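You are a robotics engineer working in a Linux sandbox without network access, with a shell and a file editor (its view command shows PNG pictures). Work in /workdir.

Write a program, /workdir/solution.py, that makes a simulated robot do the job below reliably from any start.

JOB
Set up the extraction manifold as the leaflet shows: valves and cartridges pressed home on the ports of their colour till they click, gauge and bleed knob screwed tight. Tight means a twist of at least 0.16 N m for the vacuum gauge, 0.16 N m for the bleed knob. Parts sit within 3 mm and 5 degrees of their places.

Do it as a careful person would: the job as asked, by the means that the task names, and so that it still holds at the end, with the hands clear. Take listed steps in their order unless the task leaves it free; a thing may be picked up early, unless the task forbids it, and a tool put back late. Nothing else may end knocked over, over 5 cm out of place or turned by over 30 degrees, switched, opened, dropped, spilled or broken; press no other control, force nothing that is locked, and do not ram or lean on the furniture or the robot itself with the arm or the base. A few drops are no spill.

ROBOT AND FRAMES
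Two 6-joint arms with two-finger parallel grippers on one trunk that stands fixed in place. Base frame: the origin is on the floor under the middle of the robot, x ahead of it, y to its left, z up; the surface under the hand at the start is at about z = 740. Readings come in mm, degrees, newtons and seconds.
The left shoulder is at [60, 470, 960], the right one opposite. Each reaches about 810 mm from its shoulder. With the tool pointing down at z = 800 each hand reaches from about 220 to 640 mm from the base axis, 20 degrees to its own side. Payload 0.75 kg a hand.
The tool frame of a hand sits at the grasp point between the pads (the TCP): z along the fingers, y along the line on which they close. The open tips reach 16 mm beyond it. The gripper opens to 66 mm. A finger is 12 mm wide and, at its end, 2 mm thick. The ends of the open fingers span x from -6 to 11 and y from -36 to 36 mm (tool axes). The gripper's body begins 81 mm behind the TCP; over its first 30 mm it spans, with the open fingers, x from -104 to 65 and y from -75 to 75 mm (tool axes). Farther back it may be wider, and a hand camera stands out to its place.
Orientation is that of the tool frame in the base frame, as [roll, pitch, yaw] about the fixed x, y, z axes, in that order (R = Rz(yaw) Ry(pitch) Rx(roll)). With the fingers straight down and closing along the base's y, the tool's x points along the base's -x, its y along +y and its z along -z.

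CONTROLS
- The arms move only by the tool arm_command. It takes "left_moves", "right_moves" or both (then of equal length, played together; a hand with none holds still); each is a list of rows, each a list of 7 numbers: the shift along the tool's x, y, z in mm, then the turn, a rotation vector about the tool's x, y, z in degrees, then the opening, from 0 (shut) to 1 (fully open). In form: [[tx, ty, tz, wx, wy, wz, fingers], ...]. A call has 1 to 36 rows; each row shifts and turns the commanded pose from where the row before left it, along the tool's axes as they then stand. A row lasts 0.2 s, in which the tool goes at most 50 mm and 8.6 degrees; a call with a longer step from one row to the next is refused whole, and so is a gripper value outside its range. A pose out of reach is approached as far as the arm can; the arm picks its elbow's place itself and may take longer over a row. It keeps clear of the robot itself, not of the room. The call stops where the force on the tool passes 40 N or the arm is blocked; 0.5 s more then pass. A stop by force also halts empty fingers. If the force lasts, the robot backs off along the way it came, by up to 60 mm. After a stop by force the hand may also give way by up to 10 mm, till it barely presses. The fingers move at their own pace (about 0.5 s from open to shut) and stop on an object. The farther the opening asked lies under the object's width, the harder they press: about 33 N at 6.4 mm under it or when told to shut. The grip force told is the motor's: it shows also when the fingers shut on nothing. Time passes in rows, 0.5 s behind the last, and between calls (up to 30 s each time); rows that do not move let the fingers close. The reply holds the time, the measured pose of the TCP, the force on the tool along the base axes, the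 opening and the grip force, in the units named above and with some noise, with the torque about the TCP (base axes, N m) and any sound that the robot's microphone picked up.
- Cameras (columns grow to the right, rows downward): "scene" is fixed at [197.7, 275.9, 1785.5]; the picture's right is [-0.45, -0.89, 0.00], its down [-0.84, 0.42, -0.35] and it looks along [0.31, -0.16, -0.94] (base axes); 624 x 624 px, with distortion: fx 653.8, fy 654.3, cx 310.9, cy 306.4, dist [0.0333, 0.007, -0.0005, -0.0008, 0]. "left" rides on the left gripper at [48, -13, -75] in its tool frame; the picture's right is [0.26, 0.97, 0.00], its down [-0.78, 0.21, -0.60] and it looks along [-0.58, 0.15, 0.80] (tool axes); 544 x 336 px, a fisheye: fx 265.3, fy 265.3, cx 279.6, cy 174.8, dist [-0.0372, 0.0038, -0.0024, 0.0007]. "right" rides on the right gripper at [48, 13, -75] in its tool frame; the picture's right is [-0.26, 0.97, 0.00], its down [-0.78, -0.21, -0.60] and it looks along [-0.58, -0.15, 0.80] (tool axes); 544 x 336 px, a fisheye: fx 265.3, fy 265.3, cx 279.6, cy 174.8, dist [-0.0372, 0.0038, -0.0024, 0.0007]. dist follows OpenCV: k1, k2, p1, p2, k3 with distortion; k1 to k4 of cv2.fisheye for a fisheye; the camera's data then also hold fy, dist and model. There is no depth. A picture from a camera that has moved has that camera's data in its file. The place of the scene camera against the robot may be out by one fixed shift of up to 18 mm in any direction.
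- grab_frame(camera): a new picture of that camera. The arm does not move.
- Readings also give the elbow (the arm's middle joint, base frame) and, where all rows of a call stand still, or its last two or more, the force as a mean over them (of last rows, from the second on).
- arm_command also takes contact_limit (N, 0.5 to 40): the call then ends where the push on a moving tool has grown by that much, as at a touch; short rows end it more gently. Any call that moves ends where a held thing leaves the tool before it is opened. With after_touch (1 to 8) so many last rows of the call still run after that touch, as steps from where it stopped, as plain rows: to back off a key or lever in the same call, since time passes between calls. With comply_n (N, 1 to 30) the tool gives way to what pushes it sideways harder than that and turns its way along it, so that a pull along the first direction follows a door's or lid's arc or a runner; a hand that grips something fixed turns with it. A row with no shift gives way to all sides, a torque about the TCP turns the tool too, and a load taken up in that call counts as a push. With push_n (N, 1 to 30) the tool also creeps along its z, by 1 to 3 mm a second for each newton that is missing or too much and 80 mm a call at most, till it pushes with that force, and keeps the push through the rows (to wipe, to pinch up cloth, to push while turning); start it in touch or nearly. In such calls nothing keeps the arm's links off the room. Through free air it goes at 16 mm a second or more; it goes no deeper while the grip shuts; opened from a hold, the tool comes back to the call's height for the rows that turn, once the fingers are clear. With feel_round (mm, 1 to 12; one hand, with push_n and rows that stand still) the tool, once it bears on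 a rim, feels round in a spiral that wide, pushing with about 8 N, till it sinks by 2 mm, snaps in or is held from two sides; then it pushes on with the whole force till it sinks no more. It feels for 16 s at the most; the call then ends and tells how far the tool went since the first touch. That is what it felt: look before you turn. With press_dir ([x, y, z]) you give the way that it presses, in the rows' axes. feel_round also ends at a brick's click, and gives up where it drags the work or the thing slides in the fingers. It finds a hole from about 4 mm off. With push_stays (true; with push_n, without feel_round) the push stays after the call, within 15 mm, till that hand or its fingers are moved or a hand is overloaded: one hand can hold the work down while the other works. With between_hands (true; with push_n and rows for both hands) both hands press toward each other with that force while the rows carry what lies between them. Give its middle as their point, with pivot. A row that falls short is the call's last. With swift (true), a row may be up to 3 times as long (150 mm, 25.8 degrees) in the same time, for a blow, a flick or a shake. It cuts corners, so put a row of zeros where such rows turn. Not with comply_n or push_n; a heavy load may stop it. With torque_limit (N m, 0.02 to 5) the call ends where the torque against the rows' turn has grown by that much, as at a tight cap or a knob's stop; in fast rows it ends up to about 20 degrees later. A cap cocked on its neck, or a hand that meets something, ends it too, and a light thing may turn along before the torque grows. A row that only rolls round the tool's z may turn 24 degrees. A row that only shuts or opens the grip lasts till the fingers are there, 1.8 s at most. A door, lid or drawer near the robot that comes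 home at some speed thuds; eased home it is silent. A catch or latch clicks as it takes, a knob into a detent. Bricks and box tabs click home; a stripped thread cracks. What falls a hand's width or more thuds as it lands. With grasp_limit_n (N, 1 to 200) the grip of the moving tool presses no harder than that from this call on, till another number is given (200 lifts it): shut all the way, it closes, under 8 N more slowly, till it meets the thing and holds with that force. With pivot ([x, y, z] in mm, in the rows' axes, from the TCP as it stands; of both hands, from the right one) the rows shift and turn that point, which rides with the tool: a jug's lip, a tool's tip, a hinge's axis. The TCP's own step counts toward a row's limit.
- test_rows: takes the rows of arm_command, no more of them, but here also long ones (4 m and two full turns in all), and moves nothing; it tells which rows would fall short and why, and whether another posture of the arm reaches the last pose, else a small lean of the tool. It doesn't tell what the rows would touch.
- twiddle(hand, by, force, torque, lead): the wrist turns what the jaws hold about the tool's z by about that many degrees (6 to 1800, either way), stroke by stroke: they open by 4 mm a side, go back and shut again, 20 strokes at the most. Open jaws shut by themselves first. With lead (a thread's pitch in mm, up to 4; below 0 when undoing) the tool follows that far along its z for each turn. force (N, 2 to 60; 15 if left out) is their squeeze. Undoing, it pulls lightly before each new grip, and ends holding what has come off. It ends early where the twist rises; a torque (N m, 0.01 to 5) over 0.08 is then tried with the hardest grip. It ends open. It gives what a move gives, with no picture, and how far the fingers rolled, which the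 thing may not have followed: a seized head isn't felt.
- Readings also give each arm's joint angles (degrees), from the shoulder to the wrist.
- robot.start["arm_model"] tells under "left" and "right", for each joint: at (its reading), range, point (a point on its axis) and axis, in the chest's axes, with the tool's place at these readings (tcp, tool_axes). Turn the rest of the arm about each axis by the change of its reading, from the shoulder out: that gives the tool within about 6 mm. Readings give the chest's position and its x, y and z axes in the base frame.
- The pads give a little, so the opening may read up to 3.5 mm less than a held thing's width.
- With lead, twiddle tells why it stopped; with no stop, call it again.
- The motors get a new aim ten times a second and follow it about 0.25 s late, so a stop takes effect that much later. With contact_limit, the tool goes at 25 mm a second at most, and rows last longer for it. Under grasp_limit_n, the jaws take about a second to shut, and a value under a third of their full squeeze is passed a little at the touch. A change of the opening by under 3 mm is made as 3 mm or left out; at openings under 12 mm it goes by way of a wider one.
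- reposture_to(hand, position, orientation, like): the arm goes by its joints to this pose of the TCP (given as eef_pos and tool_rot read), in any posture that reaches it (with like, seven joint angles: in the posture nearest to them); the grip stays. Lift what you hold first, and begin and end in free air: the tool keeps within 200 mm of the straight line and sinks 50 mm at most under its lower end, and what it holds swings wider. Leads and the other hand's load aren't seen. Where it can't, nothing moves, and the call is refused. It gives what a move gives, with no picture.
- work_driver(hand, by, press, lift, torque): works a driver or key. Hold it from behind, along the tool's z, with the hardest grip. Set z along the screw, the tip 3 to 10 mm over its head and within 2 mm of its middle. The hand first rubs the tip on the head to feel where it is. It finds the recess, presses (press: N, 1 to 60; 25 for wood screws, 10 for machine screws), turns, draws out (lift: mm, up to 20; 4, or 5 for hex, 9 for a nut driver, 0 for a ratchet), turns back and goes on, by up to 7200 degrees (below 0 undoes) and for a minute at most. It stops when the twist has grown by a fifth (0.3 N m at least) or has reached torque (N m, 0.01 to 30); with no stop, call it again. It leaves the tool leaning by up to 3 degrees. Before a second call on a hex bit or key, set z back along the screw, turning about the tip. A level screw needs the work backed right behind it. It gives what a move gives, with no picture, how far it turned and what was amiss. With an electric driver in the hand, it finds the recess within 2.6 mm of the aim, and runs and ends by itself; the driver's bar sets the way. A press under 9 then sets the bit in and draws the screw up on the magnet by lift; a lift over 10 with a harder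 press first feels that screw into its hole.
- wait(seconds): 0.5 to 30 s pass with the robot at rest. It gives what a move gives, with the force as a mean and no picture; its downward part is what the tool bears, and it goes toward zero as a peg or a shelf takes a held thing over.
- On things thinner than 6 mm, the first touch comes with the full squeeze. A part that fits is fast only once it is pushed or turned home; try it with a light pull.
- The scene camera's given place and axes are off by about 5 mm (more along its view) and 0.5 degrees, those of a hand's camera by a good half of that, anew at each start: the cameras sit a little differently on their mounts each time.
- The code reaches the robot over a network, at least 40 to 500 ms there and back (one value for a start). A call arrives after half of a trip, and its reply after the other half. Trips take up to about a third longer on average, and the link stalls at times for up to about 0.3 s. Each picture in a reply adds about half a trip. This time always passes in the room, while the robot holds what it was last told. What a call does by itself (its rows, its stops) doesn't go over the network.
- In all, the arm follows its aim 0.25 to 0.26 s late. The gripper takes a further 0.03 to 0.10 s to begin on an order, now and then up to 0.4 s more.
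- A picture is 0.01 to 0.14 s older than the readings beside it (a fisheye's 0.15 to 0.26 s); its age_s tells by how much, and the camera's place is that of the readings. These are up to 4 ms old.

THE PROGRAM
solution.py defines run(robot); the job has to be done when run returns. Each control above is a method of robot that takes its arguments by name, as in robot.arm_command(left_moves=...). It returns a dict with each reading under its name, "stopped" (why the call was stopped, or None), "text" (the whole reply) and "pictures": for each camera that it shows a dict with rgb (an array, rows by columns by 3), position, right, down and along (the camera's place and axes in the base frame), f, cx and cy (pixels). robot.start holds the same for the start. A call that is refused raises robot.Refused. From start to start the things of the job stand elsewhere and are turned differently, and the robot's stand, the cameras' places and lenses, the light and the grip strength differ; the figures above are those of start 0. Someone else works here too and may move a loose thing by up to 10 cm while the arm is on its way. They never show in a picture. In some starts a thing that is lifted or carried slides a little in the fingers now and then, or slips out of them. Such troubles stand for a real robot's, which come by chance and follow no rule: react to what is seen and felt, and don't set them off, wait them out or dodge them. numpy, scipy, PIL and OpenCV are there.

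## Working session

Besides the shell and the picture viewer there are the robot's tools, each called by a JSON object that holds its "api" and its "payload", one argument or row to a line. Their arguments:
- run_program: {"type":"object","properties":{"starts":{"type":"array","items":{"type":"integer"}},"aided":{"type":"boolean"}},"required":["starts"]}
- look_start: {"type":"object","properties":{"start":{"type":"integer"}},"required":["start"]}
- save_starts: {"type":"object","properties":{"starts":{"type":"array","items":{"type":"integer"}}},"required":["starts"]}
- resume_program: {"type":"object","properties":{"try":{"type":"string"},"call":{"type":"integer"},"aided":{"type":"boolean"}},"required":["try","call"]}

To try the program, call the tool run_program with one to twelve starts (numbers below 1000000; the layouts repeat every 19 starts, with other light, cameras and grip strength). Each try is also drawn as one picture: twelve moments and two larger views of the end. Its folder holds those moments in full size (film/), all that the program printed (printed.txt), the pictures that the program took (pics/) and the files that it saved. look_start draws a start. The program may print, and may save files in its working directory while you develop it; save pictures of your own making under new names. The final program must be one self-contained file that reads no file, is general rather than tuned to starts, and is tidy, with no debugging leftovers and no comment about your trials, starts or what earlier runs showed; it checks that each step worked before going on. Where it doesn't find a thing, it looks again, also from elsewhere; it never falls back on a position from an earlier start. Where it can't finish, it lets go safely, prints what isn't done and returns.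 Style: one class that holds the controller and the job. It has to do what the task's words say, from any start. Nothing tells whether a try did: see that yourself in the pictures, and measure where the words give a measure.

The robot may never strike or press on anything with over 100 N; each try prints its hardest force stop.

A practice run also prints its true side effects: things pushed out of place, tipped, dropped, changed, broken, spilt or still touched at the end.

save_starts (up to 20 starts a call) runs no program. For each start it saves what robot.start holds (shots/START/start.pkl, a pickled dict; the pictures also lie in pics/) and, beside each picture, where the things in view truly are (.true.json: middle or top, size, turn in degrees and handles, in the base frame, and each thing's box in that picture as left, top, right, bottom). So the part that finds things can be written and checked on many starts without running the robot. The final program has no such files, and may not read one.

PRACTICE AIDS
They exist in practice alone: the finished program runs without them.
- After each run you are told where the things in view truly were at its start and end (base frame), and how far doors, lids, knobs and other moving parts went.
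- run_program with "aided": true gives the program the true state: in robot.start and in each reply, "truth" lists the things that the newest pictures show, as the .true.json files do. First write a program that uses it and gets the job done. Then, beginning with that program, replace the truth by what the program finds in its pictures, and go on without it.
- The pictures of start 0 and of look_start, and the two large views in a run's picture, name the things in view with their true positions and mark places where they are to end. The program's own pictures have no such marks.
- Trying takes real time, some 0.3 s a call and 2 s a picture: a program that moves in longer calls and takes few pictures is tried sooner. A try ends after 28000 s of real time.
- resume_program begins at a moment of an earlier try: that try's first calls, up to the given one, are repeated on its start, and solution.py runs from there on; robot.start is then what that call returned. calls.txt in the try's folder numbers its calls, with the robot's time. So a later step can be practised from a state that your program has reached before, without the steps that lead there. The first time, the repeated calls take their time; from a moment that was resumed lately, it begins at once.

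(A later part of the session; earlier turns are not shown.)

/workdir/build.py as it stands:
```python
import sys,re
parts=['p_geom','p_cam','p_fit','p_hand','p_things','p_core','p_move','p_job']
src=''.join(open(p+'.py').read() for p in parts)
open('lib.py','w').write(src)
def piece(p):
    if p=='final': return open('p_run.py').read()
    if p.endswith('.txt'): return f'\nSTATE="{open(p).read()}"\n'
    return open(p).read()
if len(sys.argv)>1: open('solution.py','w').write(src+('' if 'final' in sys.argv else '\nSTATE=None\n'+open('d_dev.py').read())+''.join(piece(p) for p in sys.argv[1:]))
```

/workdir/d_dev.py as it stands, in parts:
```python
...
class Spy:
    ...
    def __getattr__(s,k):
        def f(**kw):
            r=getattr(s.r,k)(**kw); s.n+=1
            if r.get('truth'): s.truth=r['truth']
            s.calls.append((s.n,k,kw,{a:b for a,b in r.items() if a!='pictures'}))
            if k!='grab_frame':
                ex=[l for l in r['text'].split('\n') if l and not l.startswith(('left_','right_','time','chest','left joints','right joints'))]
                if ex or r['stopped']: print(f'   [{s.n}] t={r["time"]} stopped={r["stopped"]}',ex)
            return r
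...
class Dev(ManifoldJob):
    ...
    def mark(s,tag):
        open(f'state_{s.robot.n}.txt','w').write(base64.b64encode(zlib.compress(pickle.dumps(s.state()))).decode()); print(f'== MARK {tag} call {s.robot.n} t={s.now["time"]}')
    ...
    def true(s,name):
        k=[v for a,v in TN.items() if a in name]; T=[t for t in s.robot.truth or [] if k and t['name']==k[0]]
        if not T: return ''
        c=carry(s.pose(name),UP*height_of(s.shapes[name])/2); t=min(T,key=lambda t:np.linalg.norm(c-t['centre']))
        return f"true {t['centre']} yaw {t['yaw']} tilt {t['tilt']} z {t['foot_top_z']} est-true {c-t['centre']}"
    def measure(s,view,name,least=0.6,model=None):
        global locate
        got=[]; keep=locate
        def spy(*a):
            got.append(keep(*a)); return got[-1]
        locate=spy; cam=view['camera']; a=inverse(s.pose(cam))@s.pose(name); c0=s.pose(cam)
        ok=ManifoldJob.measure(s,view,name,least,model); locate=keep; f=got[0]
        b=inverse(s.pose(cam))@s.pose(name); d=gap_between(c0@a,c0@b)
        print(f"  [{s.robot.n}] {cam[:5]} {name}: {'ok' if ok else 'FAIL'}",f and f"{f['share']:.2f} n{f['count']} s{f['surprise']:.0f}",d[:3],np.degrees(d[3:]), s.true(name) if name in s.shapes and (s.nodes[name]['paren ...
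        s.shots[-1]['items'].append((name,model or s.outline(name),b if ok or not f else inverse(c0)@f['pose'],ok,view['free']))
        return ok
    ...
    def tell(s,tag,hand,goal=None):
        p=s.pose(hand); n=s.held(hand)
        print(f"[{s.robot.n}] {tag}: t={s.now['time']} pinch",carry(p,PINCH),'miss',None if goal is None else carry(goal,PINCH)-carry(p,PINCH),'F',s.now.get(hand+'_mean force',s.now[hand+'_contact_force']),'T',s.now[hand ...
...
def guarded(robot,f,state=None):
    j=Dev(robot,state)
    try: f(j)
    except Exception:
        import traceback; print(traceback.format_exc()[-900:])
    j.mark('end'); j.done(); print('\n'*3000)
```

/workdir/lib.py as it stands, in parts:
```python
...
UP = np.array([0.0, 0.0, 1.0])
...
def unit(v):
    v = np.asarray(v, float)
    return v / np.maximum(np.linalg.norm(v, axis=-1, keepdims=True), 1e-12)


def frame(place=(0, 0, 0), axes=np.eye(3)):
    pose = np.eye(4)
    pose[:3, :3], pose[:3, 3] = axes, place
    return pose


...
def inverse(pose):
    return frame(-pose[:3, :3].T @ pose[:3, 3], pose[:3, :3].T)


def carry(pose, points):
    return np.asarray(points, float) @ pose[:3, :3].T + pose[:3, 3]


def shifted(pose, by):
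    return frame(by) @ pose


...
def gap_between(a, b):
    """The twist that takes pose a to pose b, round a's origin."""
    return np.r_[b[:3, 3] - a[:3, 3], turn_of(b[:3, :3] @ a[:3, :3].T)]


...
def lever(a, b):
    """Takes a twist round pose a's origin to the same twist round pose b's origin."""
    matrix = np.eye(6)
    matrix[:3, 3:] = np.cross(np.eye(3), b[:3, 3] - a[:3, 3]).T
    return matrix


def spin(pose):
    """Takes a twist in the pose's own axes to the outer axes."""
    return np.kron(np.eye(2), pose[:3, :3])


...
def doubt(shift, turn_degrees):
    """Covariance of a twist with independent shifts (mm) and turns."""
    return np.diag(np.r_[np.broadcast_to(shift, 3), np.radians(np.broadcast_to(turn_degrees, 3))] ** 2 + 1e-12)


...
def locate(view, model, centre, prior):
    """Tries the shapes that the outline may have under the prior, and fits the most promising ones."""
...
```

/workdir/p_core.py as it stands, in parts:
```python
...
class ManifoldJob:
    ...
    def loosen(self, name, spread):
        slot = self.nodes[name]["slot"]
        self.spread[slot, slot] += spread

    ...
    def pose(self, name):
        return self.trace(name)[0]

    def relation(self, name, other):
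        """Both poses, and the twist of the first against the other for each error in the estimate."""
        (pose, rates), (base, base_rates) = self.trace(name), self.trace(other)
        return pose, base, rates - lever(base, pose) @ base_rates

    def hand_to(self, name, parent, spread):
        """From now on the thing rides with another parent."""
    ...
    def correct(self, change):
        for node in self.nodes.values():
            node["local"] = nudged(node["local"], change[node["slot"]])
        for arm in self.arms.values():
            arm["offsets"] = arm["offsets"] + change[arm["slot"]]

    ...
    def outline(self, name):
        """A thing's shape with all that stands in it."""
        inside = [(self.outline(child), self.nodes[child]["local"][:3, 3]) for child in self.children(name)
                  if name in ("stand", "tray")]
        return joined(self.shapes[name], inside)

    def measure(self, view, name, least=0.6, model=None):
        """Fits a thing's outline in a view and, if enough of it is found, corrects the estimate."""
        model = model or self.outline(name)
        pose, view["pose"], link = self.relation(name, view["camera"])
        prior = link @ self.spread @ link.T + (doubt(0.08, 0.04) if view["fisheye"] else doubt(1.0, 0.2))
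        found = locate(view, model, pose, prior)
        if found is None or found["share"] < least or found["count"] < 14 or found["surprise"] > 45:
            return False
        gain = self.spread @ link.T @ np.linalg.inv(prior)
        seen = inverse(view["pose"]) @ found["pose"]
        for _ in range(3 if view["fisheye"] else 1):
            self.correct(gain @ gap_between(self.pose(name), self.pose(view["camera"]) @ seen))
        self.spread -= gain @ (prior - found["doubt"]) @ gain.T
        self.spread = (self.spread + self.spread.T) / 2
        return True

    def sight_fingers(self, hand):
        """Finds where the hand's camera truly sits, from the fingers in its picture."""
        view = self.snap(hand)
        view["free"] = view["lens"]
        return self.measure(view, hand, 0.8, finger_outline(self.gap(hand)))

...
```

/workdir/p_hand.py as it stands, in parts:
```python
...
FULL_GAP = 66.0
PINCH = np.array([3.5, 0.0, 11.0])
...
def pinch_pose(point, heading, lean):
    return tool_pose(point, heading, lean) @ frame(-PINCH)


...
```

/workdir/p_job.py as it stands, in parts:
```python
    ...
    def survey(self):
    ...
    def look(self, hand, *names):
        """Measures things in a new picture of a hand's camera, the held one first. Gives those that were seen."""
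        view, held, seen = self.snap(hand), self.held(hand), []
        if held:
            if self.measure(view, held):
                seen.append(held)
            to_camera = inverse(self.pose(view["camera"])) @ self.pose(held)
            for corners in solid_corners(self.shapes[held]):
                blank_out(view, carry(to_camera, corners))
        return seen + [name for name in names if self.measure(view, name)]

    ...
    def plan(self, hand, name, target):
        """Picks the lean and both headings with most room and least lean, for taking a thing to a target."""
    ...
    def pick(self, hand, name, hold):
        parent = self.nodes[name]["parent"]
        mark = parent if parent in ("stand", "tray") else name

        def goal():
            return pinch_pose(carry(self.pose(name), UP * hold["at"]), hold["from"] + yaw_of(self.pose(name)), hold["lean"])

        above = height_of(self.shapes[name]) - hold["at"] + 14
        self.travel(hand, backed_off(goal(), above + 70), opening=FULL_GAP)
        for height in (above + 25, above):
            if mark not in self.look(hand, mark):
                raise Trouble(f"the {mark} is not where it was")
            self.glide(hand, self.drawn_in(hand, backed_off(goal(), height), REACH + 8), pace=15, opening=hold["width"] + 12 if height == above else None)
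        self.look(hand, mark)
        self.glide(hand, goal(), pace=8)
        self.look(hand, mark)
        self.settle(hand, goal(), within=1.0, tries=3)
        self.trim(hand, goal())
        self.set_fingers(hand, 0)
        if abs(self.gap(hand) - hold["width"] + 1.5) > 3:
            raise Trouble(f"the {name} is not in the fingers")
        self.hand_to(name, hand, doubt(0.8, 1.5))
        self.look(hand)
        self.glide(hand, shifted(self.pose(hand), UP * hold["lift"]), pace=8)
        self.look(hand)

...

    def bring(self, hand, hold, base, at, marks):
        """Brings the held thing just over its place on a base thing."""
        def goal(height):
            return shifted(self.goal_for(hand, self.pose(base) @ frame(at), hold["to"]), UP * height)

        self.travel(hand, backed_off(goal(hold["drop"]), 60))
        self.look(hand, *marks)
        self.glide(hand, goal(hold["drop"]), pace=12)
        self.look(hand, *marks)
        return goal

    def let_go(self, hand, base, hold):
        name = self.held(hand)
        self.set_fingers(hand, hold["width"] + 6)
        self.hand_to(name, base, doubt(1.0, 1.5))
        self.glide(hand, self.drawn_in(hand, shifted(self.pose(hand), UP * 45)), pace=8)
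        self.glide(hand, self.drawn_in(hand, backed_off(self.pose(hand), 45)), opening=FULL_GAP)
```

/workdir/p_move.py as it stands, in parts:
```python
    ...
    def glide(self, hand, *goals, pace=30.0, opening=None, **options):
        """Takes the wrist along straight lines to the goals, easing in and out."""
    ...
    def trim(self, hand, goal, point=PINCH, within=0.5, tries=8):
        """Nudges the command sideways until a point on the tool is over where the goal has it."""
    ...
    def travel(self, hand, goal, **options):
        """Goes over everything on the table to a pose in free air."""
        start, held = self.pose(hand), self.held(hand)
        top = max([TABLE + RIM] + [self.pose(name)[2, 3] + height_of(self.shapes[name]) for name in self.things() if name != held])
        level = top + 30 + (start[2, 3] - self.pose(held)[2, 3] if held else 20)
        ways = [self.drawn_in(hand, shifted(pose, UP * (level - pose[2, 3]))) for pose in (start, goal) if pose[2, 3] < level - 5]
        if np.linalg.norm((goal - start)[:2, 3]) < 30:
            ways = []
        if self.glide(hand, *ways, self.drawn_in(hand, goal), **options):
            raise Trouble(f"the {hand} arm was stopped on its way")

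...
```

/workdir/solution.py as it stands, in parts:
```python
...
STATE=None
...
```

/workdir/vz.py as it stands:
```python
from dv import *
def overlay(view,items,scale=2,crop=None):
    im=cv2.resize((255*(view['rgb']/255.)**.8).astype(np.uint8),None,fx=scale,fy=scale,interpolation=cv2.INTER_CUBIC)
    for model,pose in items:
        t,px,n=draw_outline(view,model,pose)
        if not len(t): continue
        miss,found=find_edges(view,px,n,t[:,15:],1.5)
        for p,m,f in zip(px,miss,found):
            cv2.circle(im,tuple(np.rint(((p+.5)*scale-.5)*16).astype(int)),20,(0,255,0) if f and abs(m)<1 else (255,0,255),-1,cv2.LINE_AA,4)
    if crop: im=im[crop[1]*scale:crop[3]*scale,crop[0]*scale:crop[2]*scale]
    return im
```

```bash
cd /workdir; grep -v '^$' $(ls -d runs/* | tail -1)/printed.txt
```

```text
  [4] left  left: ok 1.00 n84 s3 [-4.3 -0.8 -1.9] [-0.1 -0.1 -0.2] 
  [6] left  left: ok 1.00 n58 s0 [0. 0. 0.] [ 0.  -0.1 -0. ] 
  [10] right right: ok 1.00 n84 s1 [-2.  -1.9  0.1] [0.  0.1 0. ] 
  [12] right right: ok 1.00 n58 s0 [ 0. -0.  0.] [-0. -0.  0.] 
  [13] scene tank: ok 0.96 n346 s6 [-3.1  2.1  9.5] [-1.  0. -0.] 
  [13] scene rack: ok 1.00 n204 s1 [-0.6 -0.1  2.8] [0.2 0.1 0. ] 
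  [13] scene stand: ok 0.67 n278 s0 [ 0.1  0.  -0.2] [-0.  -0.1  0. ] 
  [13] scene lid: ok 0.98 n291 s0 [ 0. -0.  0.] [ 0.   0.1 -0. ] 
  [13] scene tray: ok 0.96 n669 s0 [ 0.2 -0.2 -0.4] [0. 0. 0.] 
  [13] scene gauge: ok 1.00 n50 s0 [-0.  -0.   0.1] [-0. -0.  0.] 
  [13] scene knob: ok 0.69 n31 s0 [-1.2 -1.2 -0. ] [ 0.  0. -0.] 
== MARK surveyed call 13 t=23.9
plan rack {'at': 73.0, 'width': 16.0, 'lean': 16.0, 'lift': 20.0, 'drop': 106.0, 'from': 69.9, 'to': -20.0, 'score': 12.1}
  [15] left  rack: ok 0.98 n192 s2 [ 7.1 -8.7 -0.3] [-1.1  0.6  1.1] 
  [17] left  rack: ok 0.99 n161 s0 [-0.2 -0.3  0.2] [-0.   0.1 -0. ] 
  [19] left  rack: ok 0.98 n158 s0 [-0.1 -0.3  0.1] [-0.1  0.1  0. ] 
  [21] left  rack: ok 0.99 n171 s1 [ 0.3 -0.3  0. ] [-0.   0.  -0.1] 
  [33] left  rack: ok 0.98 n157 s0 [ 0.3 -0.3  0.3] [ 0.1 -0.1 -0.1] true [391.0, 324.0, 781.0] yaw -103.0 tilt 0 z [740.0, 822.0] est-true [-0.5  3.4  0.1]
  [35] left  rack: ok 0.97 n156 s0 [-0.  0.  0.] [ 0.  0. -0.] true [390.0, 325.0, 798.0] yaw -103.0 tilt 1 z [757.0, 840.0] est-true [-0.6  3.4  0.1]
[35] picked: t=78.3 pinch [390.9 327.6 831. ] miss None F [1.5, -0.8, -4.3] T [0.01, 0.03, -0.05] gap 15.3 32.8
== MARK picked call 35 t=78.3
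  [37] left  rack: ok 0.91 n147 s0 [-0.  0.  0.] [ 0.  0. -0.] true [509.0, 87.0, 951.0] yaw -90.0 tilt 0 z [910.0, 993.0] est-true [1.8 4.3 1.4]
  [37] left  tank: FAIL 1.00 n8 s0 [0. 0. 0.] [0. 0. 0.] 
  [39] left  rack: ok 0.94 n152 s0 [-0.  0.  0.] [ 0. -0. -0.] true [535.0, 69.0, 894.0] yaw -90.0 tilt 0 z [853.0, 936.0] est-true [1.5 4.  1.1]
  [39] left  tank: ok 0.62 n20 s1 [ 2.1 -1.6  1.1] [-0.2 -0.1  0.2] 
== MARK brought call 39 t=87.9
[40] z102: t=90.6 pinch [539.4  70.7 919.8] miss [-1.6  0.1  2.1] F [-7.8, 7.5, -7.6] T [-0.13, -0.11, -0.02] gap 15.3 33.0
[48] trim: t=98.2 pinch [536.6  70.8 917.4] miss [1.1 0.1 4.5] F [-7.5, 7.1, -7.9] T [-0.17, -0.11, 0.01] gap 15.3 32.4
  [49] left  rack: FAIL 0.36 n58 s0 [0. 0. 0.] [0. 0. 0.] true [534.0, 67.0, 885.0] yaw -90.0 tilt 1 z [842.0, 927.0] est-true [ 0.7  4.2 -0.5]
  [49] left  tank: ok 0.66 n19 s0 [-0.2 -0.3  0. ] [-0. -0. -0.] 
[50] z92: t=100.7 pinch [539.6  69.8 914.3] miss [-1.9  1.1 -2.4] F [12.6, -10.5, 3.6] T [-0.17, 0.25, 0.01] gap 15.5 32.8
[51] z70: t=103.5 pinch [540.   69.7 905.3] miss [ -2.3   1.2 -15.4] F [-3.8, 5.0, 1.0] T [-0.34, 0.16, -0.02] gap 16.2 32.9
  [52] left  rack: FAIL 0.23 n37 s0 [0. 0. 0.] [0. 0. 0.] true [537.0, 62.0, 874.0] yaw -90.0 tilt 8 z [819.0, 928.0] est-true [ 2.   7.8 -1.9]
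  [52] left  tank: ok 0.67 n44 s1 [-0.3  1.4  1.8] [0.1 0.  0.1] 
[53] z40: t=107.9 pinch [541.2  74.5 866.6] miss [-3.6 -3.4 -6.6] F [-8.8, 8.2, 0.5] T [-0.6, 0.02, -0.03] gap 19.1 33.0
[54] z15: t=111.0 pinch [542.6  73.9 859.1] miss [ -5.1  -2.7 -24.2] F [-20.5, 19.8, 16.8] T [-0.56, 0.0, -0.02] gap 20.8 32.7
   [55] t=113.4 stopped=stopped in row 9 (left hand): the force on the tool passed its limit at 48 N (the readings are from after the stop); the commanded pose is now the measured one ['stops so far: 1, the hardest at 48 N', 'stopped in row 9 (left hand): the force on the tool passed its limit at 48 N (the readings are from after the stop); the commanded pose is now the measured one']
[55] z6: t=113.4 pinch [542.8  73.7 859.6] miss [ -5.3  -2.6 -33.6] F [-9.6, 9.8, -0.2] T [-0.53, 0.07, -0.13] gap 21.0 33.0
  [56] left  rack: FAIL 0.09 n15 s0 [0. 0. 0.] [0. 0. 0.] true [538.0, 56.0, 839.0] yaw -90.0 tilt 32 z [752.0, 926.0] est-true [  3.7  17.8 -12. ]
  [56] left  tank: FAIL 0.53 n84 s1 [0. 0. 0.] [0. 0. 0.] 
   [57] t=117.6 stopped=None ['stops so far: 1, the hardest at 48 N']
[57] z0: t=117.6 pinch [544.8  73.1 859. ] miss [ -7.2  -2.  -39. ] F [-15.0, 16.0, 14.4] T [-0.39, 0.09, -0.19] gap 21.0 32.6
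   [58] t=120.2 stopped=stopped in row 10 (left hand): the force on the tool passed its limit at 40 N (the readings are from after the stop); the commanded pose is now the measured one ['stops so far: 2, the hardest at 48 N', 'stopped in row 10 (left hand): the force on the tool passed its limit at 40 N (the readings are from after the stop); the commanded pose is now the measured one']
[58] z-5: t=120.2 pinch [545.7  72.5 859.4] miss [ -8.1  -1.3 -44.4] F [-10.3, 8.9, 0.7] T [-0.54, -0.04, -0.18] gap 21.2 32.9
  [59] left  rack: FAIL 0.10 n16 s0 [0. 0. 0.] [0. 0. 0.] true [539.0, 55.0, 839.0] yaw -91.0 tilt 33 z [751.0, 926.0] est-true [  6.4  16.9 -12.9]
  [59] left  tank: FAIL 0.48 n77 s3 [0. 0. 0.] [0. 0. 0.] 
   [60] t=122.8 stopped=None ['stops so far: 2, the hardest at 48 N']
   [61] t=126.0 stopped=None ['stops so far: 2, the hardest at 48 N']
   [62] t=128.2 stopped=None ['stops so far: 2, the hardest at 48 N']
  [63] left  tank: FAIL 0.50 n100 s4 [0. 0. 0.] [0. 0. 0.] 
  [63] left  rack: FAIL 0.17 n24 s1 [0. 0. 0.] [0. 0. 0.] true [538.0, 59.0, 838.0] yaw -91.0 tilt 32 z [751.0, 925.0] est-true [  9.   13.7 -10.8]
[-0.1 12.5 46.2] true [538.0, 59.0, 838.0] yaw -91.0 tilt 32 z [751.0, 925.0] est-true [  9.   13.7 -10.8]
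== MARK rack in call 63 t=128.2
== MARK end call 63 t=128.2
```

```bash
cd /workdir; python3 show.py 010 15 19 21 33 37 39 49 52 63 s=1.15
```

```text
(no output)
```

View /workdir/v/a.png

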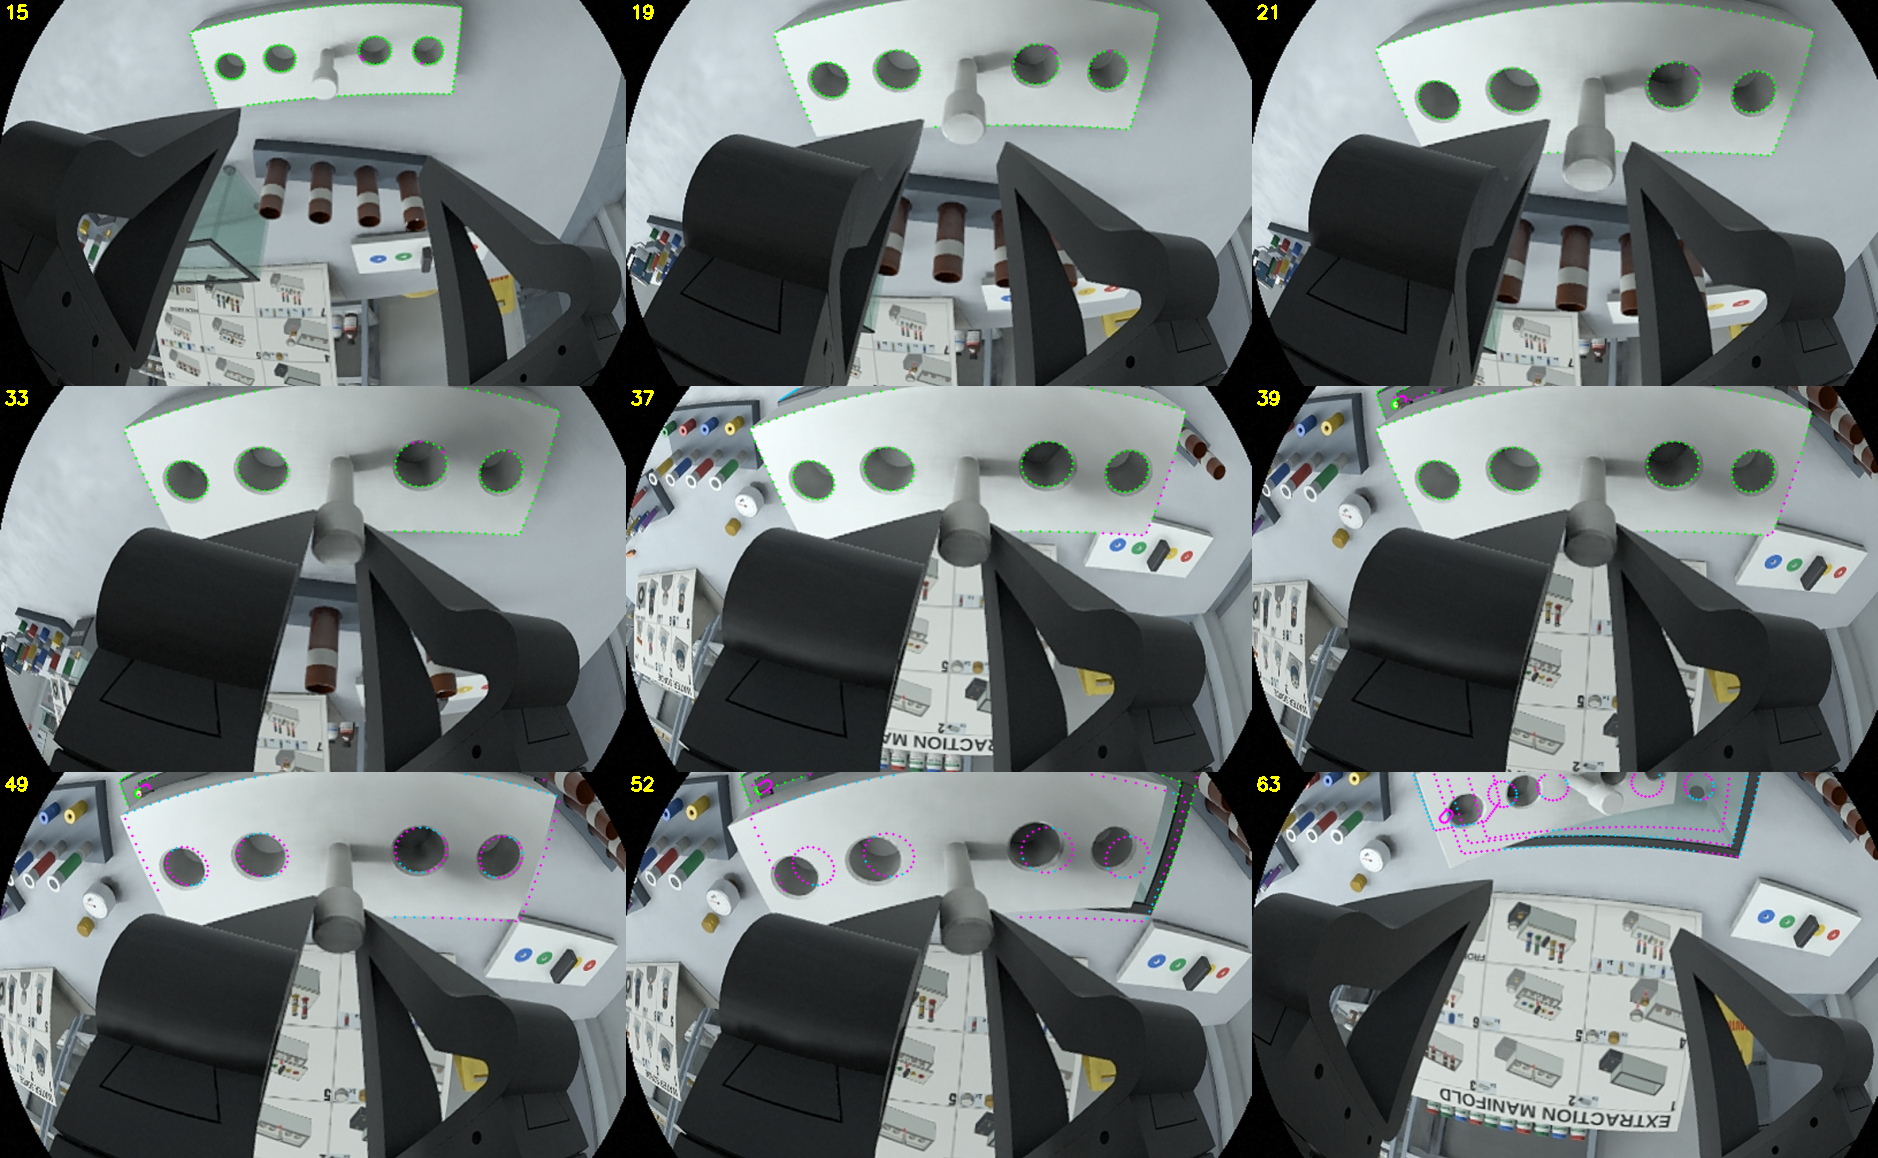

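```bash
cd /workdir && python3 - <<'E'
s=open('p_core.py').read()
a=s.index("    def measure(self"); b=s.index("    def sight_fingers")
s=s[:a]+'''    def measure(self, view, name, least=0.6, model=None, leeway=None):
        """Fits a thing's outline in a view and, if enough of it is found, corrects the estimate.

        The leeway is how far it may have moved unnoticed; it is granted if that fits clearly better."""
        model = model or self.outline(name)
        pose, view["pose"], link = self.relation(name, view["camera"])
        prior = link @ self.spread @ link.T + (doubt(0.08, 0.04) if view["fisheye"] else doubt(1.0, 0.2))
        found = locate(view, model, pose, prior)
        if leeway is not None and (found is None or found["share"] < 0.9):
            wide = prior + spin(pose) @ leeway @ spin(pose).T
            moved = locate(view, model, pose, wide)
            if moved and moved["share"] >= least and (found is None or moved["count"] > 1.12 * found["count"] + 2):
                self.loosen(name, leeway)
                found, prior = moved, wide
        if found is None or found["share"] < least or found["count"] < 14 or found["surprise"] > 45:
            return False
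        gain = self.spread @ link.T @ np.linalg.inv(prior)
        seen = inverse(view["pose"]) @ found["pose"]
        for _ in range(3 if view["fisheye"] else 1):
            self.correct(gain @ gap_between(self.pose(name), self.pose(view["camera"]) @ seen))
        self.spread -= gain @ (prior - found["doubt"]) @ gain.T
        self.spread = (self.spread + self.spread.T) / 2
        return True

    def slip(self, name, shift, turn_degrees):
        """The doubt of a held thing that may have slid and pivoted between the pads."""
        local = self.nodes[name]["local"]
        rates = spin(local).T @ lever(frame(PINCH), local)
        return rates @ doubt([shift, 0.1 * shift, shift], turn_degrees) @ rates.T

'''+s[b:]
open('p_core.py','w').write(s)
s=open('p_job.py').read()
s=s.replace('''            if self.measure(view, held):
''','''            self.loosen(held, self.slip(held, 0.1, 0.15))
            if self.measure(view, held, leeway=self.slip(held, 2.0, 4.0)):
''')
s=s.replace('''        self.hand_to(name, hand, doubt(0.8, 1.5))
''','''        self.hand_to(name, hand, doubt([0.6, 0.6, 0.3], [0.5, 0.5, 1.5]))
''')
s=s.replace('''    def bring(self''','''    def rehearse(self, hand, hold, base, at):
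        """Measures the base thing with the empty hand from where the held thing will hide it."""
        for back, rise in ((70, 40), (35, 0), (0, 0)):
            goal = pinch_pose(carry(self.pose(base), at) + UP * (hold["at"] + hold["drop"] + rise), hold["to"], hold["lean"])
            self.travel(hand, shifted(goal, -back * unit(goal[:3, 2] * [1, 1, 0])), opening=FULL_GAP)
            self.look(hand, base)

    def bring(self''')
s=s.replace("self.trim(hand, goal())","self.trim(hand, goal(), within=0.8, tries=4)")
open('p_job.py','w').write(s)
s=open('p_move.py').read()
s=s.replace('''        if np.linalg.norm((goal - start)[:2, 3]) < 30:''','''        if np.linalg.norm((goal - start)[:2, 3]) < 50:''')
open('p_move.py','w').write(s)
s=open('d_dev.py').read()
s=s.replace("def measure(s,view,name,least=0.6,model=None):","def measure(s,view,name,least=0.6,model=None,leeway=None):").replace("ManifoldJob.measure(s,view,name,least,model); locate=keep; f=got[0]","ManifoldJob.measure(s,view,name,least,model,leeway); locate=keep; f=got[-1]")
s=s.replace('''f and f"{f['share']:.2f} n{f['count']} s{f['surprise']:.0f}",''','''*[f and f"{f['share']:.2f}/{f['count']}/s{f['surprise']:.0f}" for f in got],''')
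s=s.replace("'left joints','right joints'))]","'left joints','right joints','stops so far','stopped in'))]")
open('d_dev.py','w').write(s)
E
cat > x3.py <<'E'
def job(j):
    h='left'
    if not STATE: j.survey(); j.mark('surveyed')
    at=(0,0,6)
    hold=j.plan(h,'rack',j.pose('tank')@frame(at)); j.rehearse(h,hold,'tank',at); j.pick(h,'rack',hold); j.tell('picked',h); j.mark('picked')
    goal=j.bring(h,hold,'tank',at,['tank']); j.mark('brought')
    j.trim(h,goal(104),within=.7); j.tell('trim',h,goal(104))
    for z in (88,60,30,12,4,-2):
        if j.glide(h,goal(z),pace=6): break
        j.tell(f'z{z}',h,goal(z))
        if z in(88,30,-2): j.look(h,'tank')
    j.let_go(h,'tank',hold); j.look(h,'tank','rack'); print(j.nodes['rack']['local'][:3,3],j.true('rack')); j.mark('rack in')
    for k,x in ((1,75),(2,35)):
        n=f'vial {k}'; at=(x,0,6)
        hold=j.plan(h,n,j.pose('rack')@frame(at)); j.pick(h,n,hold); j.tell('picked',h); j.mark('picked')
        hold['drop']=104
        goal=j.bring(h,hold,'rack',at,['tank','rack']); j.mark('brought')
        for z in (60,32,20,10,3,-3):
            if j.glide(h,goal(z),pace=6): break
            if z==32: j.look(h,'tank','rack'); j.trim(h,goal(z),j.nodes[n]['local'][:3,3],within=.6)
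            j.tell(f'z{z}',h,goal(z))
            if z in(60,20,-3): j.look(h,'tank','rack')
        j.let_go(h,'rack',hold); j.look(h,'tank','rack',n); print(j.nodes[n]['local'][:3,3],j.true(n)); j.mark('vial in')
def run(robot): guarded(robot,job,STATE)
E
python3 build.py runs/010_start0/state_13.txt x3.py
```

```text
(no output)
```

{"api": "resume_program", "payload": {
  "try": "010_start0",
  "call": 13,
  "aided": true
}}

```text
start 0: the program ran to its end; ended at 208 s after 100 calls; force stops 0; side effects: none; picture: runs/011_start0/film.png
truly, at the start (base frame, mm): vial rack middle [391.0, 325.0, 781.0], turned -103.0 degrees; amber vial middle [555.0, 358.0, 782.0], turned -115.0 degrees; amber vial middle [536.0, 317.0, 782.0], turned -115.0 degrees; amber vial middle [517.0, 275.0, 782.0], turned -115.0 degrees; amber vial middle [497.0, 233.0, 782.0], turned -115.0 degrees; manifold lid middle [739.0, 365.0, 760.0], turned -97.0 degrees; flow valve middle [463.0, -269.0, 764.0], turned -110.0 degrees; flow valve middle [495.0, -183.0, 764.0], turned -110.0 degrees; flow valve middle [447.0, -312.0, 764.0], turned -110.0 degrees; flow valve middle [479.0, -226.0, 764.0], turned -110.0 degrees; extraction cartridge middle [526.0, -243.0, 786.0], turned -110.0 degrees; extraction cartridge middle [494.0, -329.0, 787.0], turned -110.0 degrees; extraction cartridge middle [542.0, -200.0, 786.0], turned -110.0 degrees; extraction cartridge middle [510.0, -286.0, 787.0], turned -110.0 degrees; vacuum gauge middle [613.0, -227.0, 757.0], turned -79.0 degrees; bleed knob middle [661.0, -311.0, 750.0], turned -106.0 degrees
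truly, at the end (base frame, mm): vial rack middle [537.0, 72.0, 792.0], turned -90.0 degrees; amber vial middle [537.0, -4.0, 792.0], turned -174.0 degrees; amber vial middle [538.0, 37.0, 792.0], turned -180.0 degrees; amber vial middle [516.0, 275.0, 782.0], turned -115.0 degrees; amber vial middle [497.0, 233.0, 782.0], turned -115.0 degrees; manifold lid middle [739.0, 365.0, 760.0], turned -97.0 degrees; flow valve middle [463.0, -269.0, 764.0], turned -110.0 degrees; flow valve middle [495.0, -183.0, 764.0], turned -110.0 degrees; flow valve middle [447.0, -312.0, 764.0], turned -110.0 degrees; flow valve middle [479.0, -226.0, 764.0], turned -110.0 degrees; extraction cartridge middle [526.0, -243.0, 786.0], turned -110.0 degrees; extraction cartridge middle [494.0, -329.0, 787.0], turned -110.0 degrees; extraction cartridge middle [542.0, -200.0, 786.0], turned -110.0 degrees; extraction cartridge middle [510.0, -286.0, 787.0], turned -110.0 degrees; vacuum gauge middle [613.0, -227.0, 757.0], turned -79.0 degrees; bleed knob middle [661.0, -311.0, 750.0], turned -106.0 degrees
```

```bash
cd /workdir; grep -v '^$' $(ls -d runs/* | tail -1)/printed.txt
```

```text
plan rack {'at': 73.0, 'width': 16.0, 'lean': 16.0, 'lift': 20.0, 'drop': 106.0, 'from': 69.9, 'to': -20.0, 'score': 12.1}
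  [15] left  tank: ok 0.87/233/s2 [ 3.9 -8.8 -0.3] [-1.6  0.8  0.8] 
  [17] left  tank: ok 0.90/256/s3 [-0.9 -0.9  0.8] [-0.2  0.1 -0. ] 
  [19] left  tank: ok 0.81/200/s0 [-0.3 -0.   0.1] [-0.1  0.  -0. ] 
  [21] left  rack: ok 0.97/164/s3 [-1.7 -1.5 -2.2] [ 0.2  0.2 -0.5] 
  [23] left  rack: ok 0.98/162/s1 [-0.  -0.5 -0.1] [ 0.1  0.2 -0. ] 
  [25] left  rack: ok 0.98/156/s1 [ 0.3  0.1 -0. ] [ 0.1  0.1 -0. ] 
  [27] left  rack: ok 0.99/168/s1 [-0.1 -0.1  0.3] [ 0.   0.1 -0. ] 
  [29] left  rack: ok 0.98/164/s2 [ 0.2 -0.7  0.1] [ 0.1  0.2 -0.2] true [391.0, 325.0, 781.0] yaw -103.0 tilt 0 z [740.0, 822.0] est-true [-2.1  2.2 -0.2]
  [31] left  rack: ok 0.95/159/s0 [-0.  0. -0.] [ 0.  0. -0.] true [389.0, 327.0, 797.0] yaw -103.0 tilt 1 z [756.0, 839.0] est-true [-2.3  2.7  0.2]
[31] picked: t=57.3 pinch [386.5 329.7 827.3] miss None F [4.5, -0.2, -3.4] T [0.0, 0.23, -0.02] gap 15.3 33.3
== MARK picked call 31 t=57.3
  [33] left  rack: ok 0.92/154/s0 [-0.1  0.   0. ] [ 0.   0.1 -0. ] true [515.0, 83.0, 951.0] yaw -91.0 tilt 0 z [910.0, 992.0] est-true [-0.2  2.9 -0.5]
  [33] left  tank: FAIL 1.00/8/s1 [0. 0. 0.] [0. 0. 0.] 
  [35] left  rack: ok 0.94/157/s0 [-0. -0.  0.] [-0.  0.  0.] true [535.0, 71.0, 892.0] yaw -90.0 tilt 0 z [851.0, 934.0] est-true [-1.   2.1  0. ]
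  [35] left  tank: FAIL 0.58/25/s1 [0. 0. 0.] [0. 0. 0.] 
== MARK brought call 35 t=66.9
[35] trim: t=66.9 pinch [533.4  73.3 922.2] miss [ 0.4  0.1 -1. ] F [10.1, -8.9, 1.1] T [0.16, 0.14, -0.03] gap 15.3 32.9
[36] z88: t=69.8 pinch [533.9  73.7 904.1] miss [-0.1 -0.4  1.1] F [6.1, -4.8, -1.6] T [0.05, 0.04, 0.02] gap 15.3 32.8
  [37] left  rack: ok 0.96/160/s0 [-0. -0.  0.] [-0. -0. -0.] true [535.0, 71.0, 874.0] yaw -90.0 tilt 0 z [833.0, 915.0] est-true [-0.9  3.  -0.2]
  [37] left  tank: FAIL 0.48/23/s0 [0. 0. 0.] [0. 0. 0.] 
[38] z60: t=73.4 pinch [532.9  73.7 874.4] miss [ 1.  -0.4  2.8] F [-9.5, 8.9, -6.5] T [-0.21, -0.09, -0.02] gap 15.3 33.0
[39] z30: t=76.4 pinch [534.5  72.  850. ] miss [-0.7  1.3 -2.8] F [1.2, -0.8, -2.1] T [0.11, 0.25, -0.02] gap 15.3 33.2
  [40] left  rack: ok 0.78/130/s0 0.78/130/s0 [-0. -0.  0.] [-0. -0. -0.] true [536.0, 69.0, 820.0] yaw -90.0 tilt 1 z [778.0, 863.0] est-true [-1.3  2.6 -0.5]
  [40] left  tank: ok 0.67/95/s0 [-0.2 -0.2 -0. ] [-0.  -0.1  0.1] 
[41] z12: t=79.7 pinch [533.8  73.3 829.7] miss [ 0.   0.2 -0.6] F [-5.7, 5.1, -3.3] T [-0.1, -0.04, -0.02] gap 15.3 33.2
[42] z4: t=81.8 pinch [533.7  73.7 822.5] miss [ 0.1 -0.3 -1.4] F [-6.4, 5.7, -4.1] T [-0.1, -0.18, -0.02] gap 15.3 33.4
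[43] z-2: t=83.8 pinch [535.3  72.3 821.8] miss [-1.5  1.2 -6.7] F [7.5, -7.4, 2.5] T [0.25, 0.22, 0.09] gap 15.3 32.8
  [44] left  rack: ok 0.58/96/s6 0.74/124/s0 [-1.   0.9  0.1] [ 0.8  1.2 -0.2] true [536.0, 70.0, 792.0] yaw -90.0 tilt 0 z [751.0, 833.0] est-true [-0.7  2.2 -0.5]
  [44] left  tank: ok 0.61/91/s0 [ 0.1 -0.1 -0. ] [-0.  -0.  -0.1] 
  [48] left  tank: ok 0.75/190/s1 [ 0.2 -0.7  0.2] [-0.2  0.   0. ] 
  [48] left  rack: ok 0.98/158/s1 [-0.3  0.6 -0.5] [ 0.1 -0.5  0. ] 
[ 0.4  0.9 10.3] true [536.0, 70.0, 792.0] yaw -90.0 tilt 0 z [751.0, 833.0] est-true [-0.8  2.6 -0.7]
== MARK rack in call 48 t=91.2
plan vial 1 {'at': 64.0, 'width': 22.0, 'lean': 32.0, 'lift': 22.0, 'drop': 40.0, 'from': 99.7, 'to': -75.0, 'score': 5.8}
  [50] left  stand: ok 0.89/131/s2 [-0.4 -1.6 -1. ] [ 0.  -0.  -0.4] 
  [52] left  stand: ok 0.85/145/s0 [ 0.2 -0.  -0.3] [-0.  -0.1 -0.1] 
  [54] left  stand: ok 0.90/202/s0 [ 0.1 -0.1  0.2] [-0.  -0.1  0. ] 
  [56] left  stand: ok 0.88/217/s1 [0.2 0.1 0.4] [-0. -0.  0.] 
  [58] left  vial 1: ok 0.66/46/s2 0.67/47/s1 [ 0.5 -0.2  0.3] [0.4 0.2 0. ] true [555.0, 358.0, 782.0] yaw -115.0 tilt 1 z [746.0, 818.0] est-true [-0.8  3.2 -0.1]
  [60] left  vial 1: ok 0.86/64/s1 0.86/64/s0 [0.4 0.1 0. ] [ 0.2 -0.3  0. ] true [554.0, 358.0, 803.0] yaw -115.0 tilt 0 z [767.0, 839.0] est-true [-1.1  3.  -0.2]
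[60] picked: t=110.5 pinch [552.1 360.8 830.1] miss None F [1.5, -0.1, -0.5] T [0.01, 0.2, -0.02] gap 20.6 33.0
== MARK picked call 60 t=110.5
  [62] left  vial 1: ok 0.77/53/s0 0.83/57/s0 [ 0.1 -0.2 -0. ] [-0.2 -0.1  0. ] true [518.0, 23.0, 958.0] yaw -175.0 tilt 1 z [922.0, 995.0] est-true [ 0.   3.3 -1.3]
  [62] left  tank: ok 0.82/80/s1 [-1.2  0.5 -0.7] [ 0.1  0.2 -0. ] 
  [62] left  rack: FAIL 1.00/9/s0 [0. 0. 0.] [0. 0. 0.] true [536.0, 70.0, 792.0] yaw -90.0 tilt 0 z [751.0, 833.0] est-true [ 0.1  3.1 -0.7]
  [64] left  vial 1: ok 0.68/49/s0 0.69/50/s0 [ 0.  -0.1  0. ] [-0.1 -0.1  0. ] true [537.0, -5.0, 899.0] yaw -175.0 tilt 1 z [863.0, 936.0] est-true [ 1.3  4.  -0.8]
  [64] left  tank: ok 0.75/84/s1 [ 0.3  0.1 -0.6] [-0.1 -0.  -0.1] 
  [64] left  rack: FAIL 0.89/8/s0 [0. 0. 0.] [0. 0. 0.] true [536.0, 70.0, 792.0] yaw -90.0 tilt 0 z [751.0, 833.0] est-true [ 0.   3.2 -0.7]
== MARK brought call 64 t=121.1
[65] z60: t=125.6 pinch [538.6  -2.4 879. ] miss [-2.8  1.1  0.1] F [-10.0, 8.6, -3.1] T [-0.13, -0.1, 0.03] gap 20.6 32.4
  [66] left  vial 1: ok 0.67/48/s0 0.75/54/s0 [ 0.  -0.1 -0. ] [-0.1 -0.   0. ] true [538.0, -5.0, 852.0] yaw -175.0 tilt 0 z [816.0, 888.0] est-true [ 0.9  3.6 -1.2]
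  [66] left  tank: ok 0.68/99/s1 [ 0.2  0.2 -0.1] [ 0.2  0.  -0.1] 
  [66] left  rack: ok 1.00/27/s0 [-0.1  0.1  0. ] [ 0.  0. -0.] 
  [68] left  vial 1: ok 0.62/45/s0 0.65/47/s0 [-0.1 -0.1 -0. ] [-0.  0. -0.] true [538.0, -5.0, 827.0] yaw -175.0 tilt 1 z [790.0, 863.0] est-true [ 0.8  2.8 -1. ]
  [68] left  tank: FAIL 0.48/62/s0 [0. 0. 0.] [0. 0. 0.] 
  [68] left  rack: ok 0.86/31/s0 [ 0.  -0.1  0.2] [-0.1 -0.  -0. ] 
[70] z32: t=131.9 pinch [535.8  -1.7 848.3] miss [-0.1  0.4  3. ] F [13.2, -11.5, 0.1] T [0.16, 0.16, -0.06] gap 20.6 33.1
[71] z20: t=134.1 pinch [537.2  -2.  841.8] miss [-1.5  0.7 -2.5] F [6.1, -4.3, -0.4] T [0.02, 0.08, -0.06] gap 20.6 33.3
  [72] left  vial 1: ok 0.56/42/s0 0.68/50/s0 [-0.9  1.1 -0.4] [1.2 0.9 0.4] true [537.0, -5.0, 815.0] yaw -175.0 tilt 1 z [779.0, 851.0] est-true [-0.1  3.7 -1.5]
  [72] left  tank: FAIL 0.48/61/s0 [0. 0. 0.] [0. 0. 0.] 
  [72] left  rack: ok 1.00/29/s0 [-0.1  0.  -0. ] [-0. -0.  0.] 
[73] z10: t=137.0 pinch [535.7  -1.4 826.3] miss [-0.1  0.4  3.4] F [11.7, -10.8, -1.0] T [0.19, 0.13, -0.13] gap 20.6 33.2
[74] z3: t=138.5 pinch [535.2  -1.4 821.9] miss [0.4 0.4 0.8] F [-6.5, 4.4, -1.9] T [-0.06, -0.07, 0.04] gap 20.6 32.9
[75] z-3: t=140.5 pinch [536.6  -2.2 819.4] miss [-1.   1.2 -2.7] F [9.7, -7.0, 0.9] T [0.19, 0.14, -0.09] gap 20.6 32.7
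  [76] left  vial 1: ok 0.62/46/s0 0.67/50/s1 [-0.1 -0.   0.1] [-0.1  0.1  0. ] true [537.0, -6.0, 792.0] yaw -175.0 tilt 1 z [756.0, 829.0] est-true [ 0.2  4.4 -0.9]
  [76] left  tank: FAIL 0.50/38/s0 [0. 0. 0.] [0. 0. 0.] 
  [76] left  rack: ok 1.00/43/s4 [0.9 0.2 0.1] [-0.1  0.1  0. ] 
  [80] left  tank: ok 0.72/136/s4 [-0.9 -0.5 -0.9] [-0.2  0.2 -0.1] 
  [80] left  rack: FAIL 0.52/12/s0 [0. 0. 0.] [0. 0. 0.] true [537.0, 69.0, 792.0] yaw -90.0 tilt 0 z [751.0, 833.0] est-true [-0.5  4.2 -0.6]
  [80] left  vial 1: ok 0.67/28/s1 [-0.1  0.5 -0.5] [-1.  -0.5 -0.1] 
[75.5  1.8  5.8] true [537.0, -6.0, 792.0] yaw -174.0 tilt 0 z [756.0, 828.0] est-true [ 0.6  4.4 -0.1]
== MARK vial in call 80 t=148.0
plan vial 2 {'at': 64.0, 'width': 22.0, 'lean': 28.0, 'lift': 22.0, 'drop': 40.0, 'from': 94.9, 'to': -85.0, 'score': 10.6}
  [82] left  stand: ok 0.87/207/s1 [-0.6  0.2 -0.5] [0.1 0.  0.3] 
  [84] left  stand: ok 0.84/189/s1 [ 0.1 -0.3 -0. ] [ 0.  -0.1  0.1] 
  [86] left  stand: ok 0.85/217/s1 [ 0.3 -0.   0.3] [ 0.  -0.   0.1] 
  [88] left  stand: ok 0.82/212/s1 [-0.2 -0.  -0.2] [ 0.  -0.   0.1] 
  [91] left  vial 2: FAIL 0.58/43/s2 0.57/41/s0 [0. 0. 0.] [0. 0. 0.] true [535.0, 317.0, 782.0] yaw -115.0 tilt 1 z [746.0, 818.0] est-true [-0.8  2.7 -0.4]
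  [93] left  vial 2: ok 0.83/60/s3 0.90/65/s0 [0.6 0.7 0.3] [0.5 0.3 0. ] true [533.0, 317.0, 803.0] yaw -115.0 tilt 1 z [767.0, 839.0] est-true [ 0.   2.4 -0.6]
[93] picked: t=169.2 pinch [532.2 319.2 830.2] miss None F [-1.7, 1.3, -0.5] T [-0.05, -0.09, 0.04] gap 20.6 32.9
== MARK picked call 93 t=169.2
  [95] left  vial 2: ok 0.59/42/s1 0.72/51/s0 [ 0.5 -0.7  0.2] [-0.8 -0.6  0.1] true [517.0, 61.0, 958.0] yaw 180.0 tilt 0 z [922.0, 994.0] est-true [ 1.6  4.4 -1.3]
  [95] left  tank: ok 0.75/108/s1 [-0.3  0.6 -0.5] [ 0.1  0.1 -0.1] 
  [95] left  rack: ok 0.69/25/s0 [ 0.1  0.1 -0. ] [ 0.  -0.1 -0. ] 
  [97] left  vial 2: ok 0.75/51/s0 0.76/52/s0 [ 0.1 -0.1 -0.1] [-0.1 -0.1  0. ] true [536.0, 36.0, 899.0] yaw 180.0 tilt 1 z [863.0, 936.0] est-true [ 0.9  3.5 -0.8]
  [97] left  tank: ok 0.79/119/s2 [ 0.4 -0.1 -0.9] [-0. -0.  0.] 
  [97] left  rack: ok 0.82/31/s0 [0.1 0.1 0. ] [ 0.  -0.1  0. ] 
== MARK brought call 97 t=179.7
[98] z60: t=184.2 pinch [537.   39.2 879.3] miss [-0.9 -0.4  0.6] F [-13.2, 9.2, -4.1] T [-0.14, -0.15, 0.03] gap 20.6 32.9
  [99] left  vial 2: ok 0.81/58/s0 0.78/56/s0 [-0.2 -0.   0. ] [-0.   0.1 -0.2] true [537.0, 36.0, 852.0] yaw 180.0 tilt 1 z [815.0, 888.0] est-true [ 0.5  4.2 -0.8]
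  [99] left  tank: ok 0.83/94/s0 [-0.   0.   0.3] [ 0.  0. -0.] 
  [99] left  rack: ok 0.85/41/s1 [ 0.3  0.  -0. ] [-0.  -0.1  0. ] 
  [101] left  vial 2: ok 0.68/49/s0 0.72/52/s0 [-0.1  0.   0. ] [-0.   0.  -0.1] true [536.0, 36.0, 820.0] yaw 180.0 tilt 1 z [784.0, 856.0] est-true [ 0.4  3.6 -0.7]
  [101] left  tank: ok 0.79/85/s1 [-0.1  0.4  0.2] [0.1 0.  0. ] 
  [101] left  rack: ok 0.83/40/s1 [ 0.1 -0.   0. ] [-0.  -0.   0.1] 
[103] z32: t=190.6 pinch [536.3  38.6 847.5] miss [0.  0.3 4.5] F [-3.4, 2.3, -1.6] T [0.0, -0.06, 0.01] gap 20.6 33.0
[104] z20: t=192.5 pinch [536.7  36.5 842.2] miss [-0.4  2.3 -2.2] F [2.5, -1.9, -0.5] T [0.08, 0.19, -0.11] gap 20.6 32.8
  [105] left  vial 2: ok 0.65/47/s0 0.68/49/s0 [ 0. -0. -0.] [-0. -0.  0.] true [537.0, 34.0, 815.0] yaw 180.0 tilt 1 z [779.0, 851.0] est-true [ 0.2  3.  -0.9]
  [105] left  tank: ok 0.74/80/s0 [-0.1  0.  -0. ] [0. 0. 0.] 
  [105] left  rack: ok 0.79/37/s1 [ 0.1 -0.1  0. ] [-0.  -0.   0.1] 
[106] z10: t=195.4 pinch [534.2  39.1 830.6] miss [ 2.2 -0.2 -0.6] F [1.1, -0.4, -0.6] T [0.02, 0.11, -0.07] gap 20.6 32.7
[107] z3: t=197.4 pinch [537.5  39.4 822.7] miss [-1.1 -0.5  0.3] F [5.4, -3.4, -1.4] T [0.01, 0.02, 0.01] gap 20.6 32.8
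[108] z-3: t=199.5 pinch [537.7  39.3 822.5] miss [-1.3 -0.5 -5.5] F [1.6, -2.5, -0.2] T [0.12, 0.23, -0.06] gap 20.6 33.0
  [109] left  vial 2: FAIL 0.43/31/s0 0.50/36/s0 [0. 0. 0.] [0. 0. 0.] true [538.0, 36.0, 792.0] yaw -180.0 tilt 1 z [756.0, 828.0] est-true [ 0.2  4.  -0.5]
  [109] left  tank: FAIL 0.24/24/s3 [0. 0. 0.] [0. 0. 0.] 
  [109] left  rack: FAIL 0.31/11/s1 [0. 0. 0.] [0. 0. 0.] true [537.0, 72.0, 792.0] yaw -90.0 tilt 0 z [751.0, 833.0] est-true [-0.3  1.2 -0.7]
  [113] left  tank: ok 0.68/165/s1 [-0.   0.3 -0.4] [ 0.1 -0.   0. ] 
  [113] left  rack: FAIL 0.43/35/s0 [0. 0. 0.] [0. 0. 0.] true [537.0, 72.0, 792.0] yaw -90.0 tilt 0 z [751.0, 833.0] est-true [-0.3  1.2 -0.7]
  [113] left  vial 2: ok 0.60/45/s2 [ 0.   0.8 -0.6] [-1.7  0.1  0. ] 
[34.1  0.8  5.5] true [538.0, 37.0, 792.0] yaw -180.0 tilt 0 z [756.0, 828.0] est-true [-0.5  3.2 -0.3]
== MARK vial in call 113 t=207.6
== MARK end call 113 t=207.6
```

```bash
cd /workdir; python3 show.py 011 48 56 58 66 68 76 80 101 109 s=1.15
```

```text
(no output)
```

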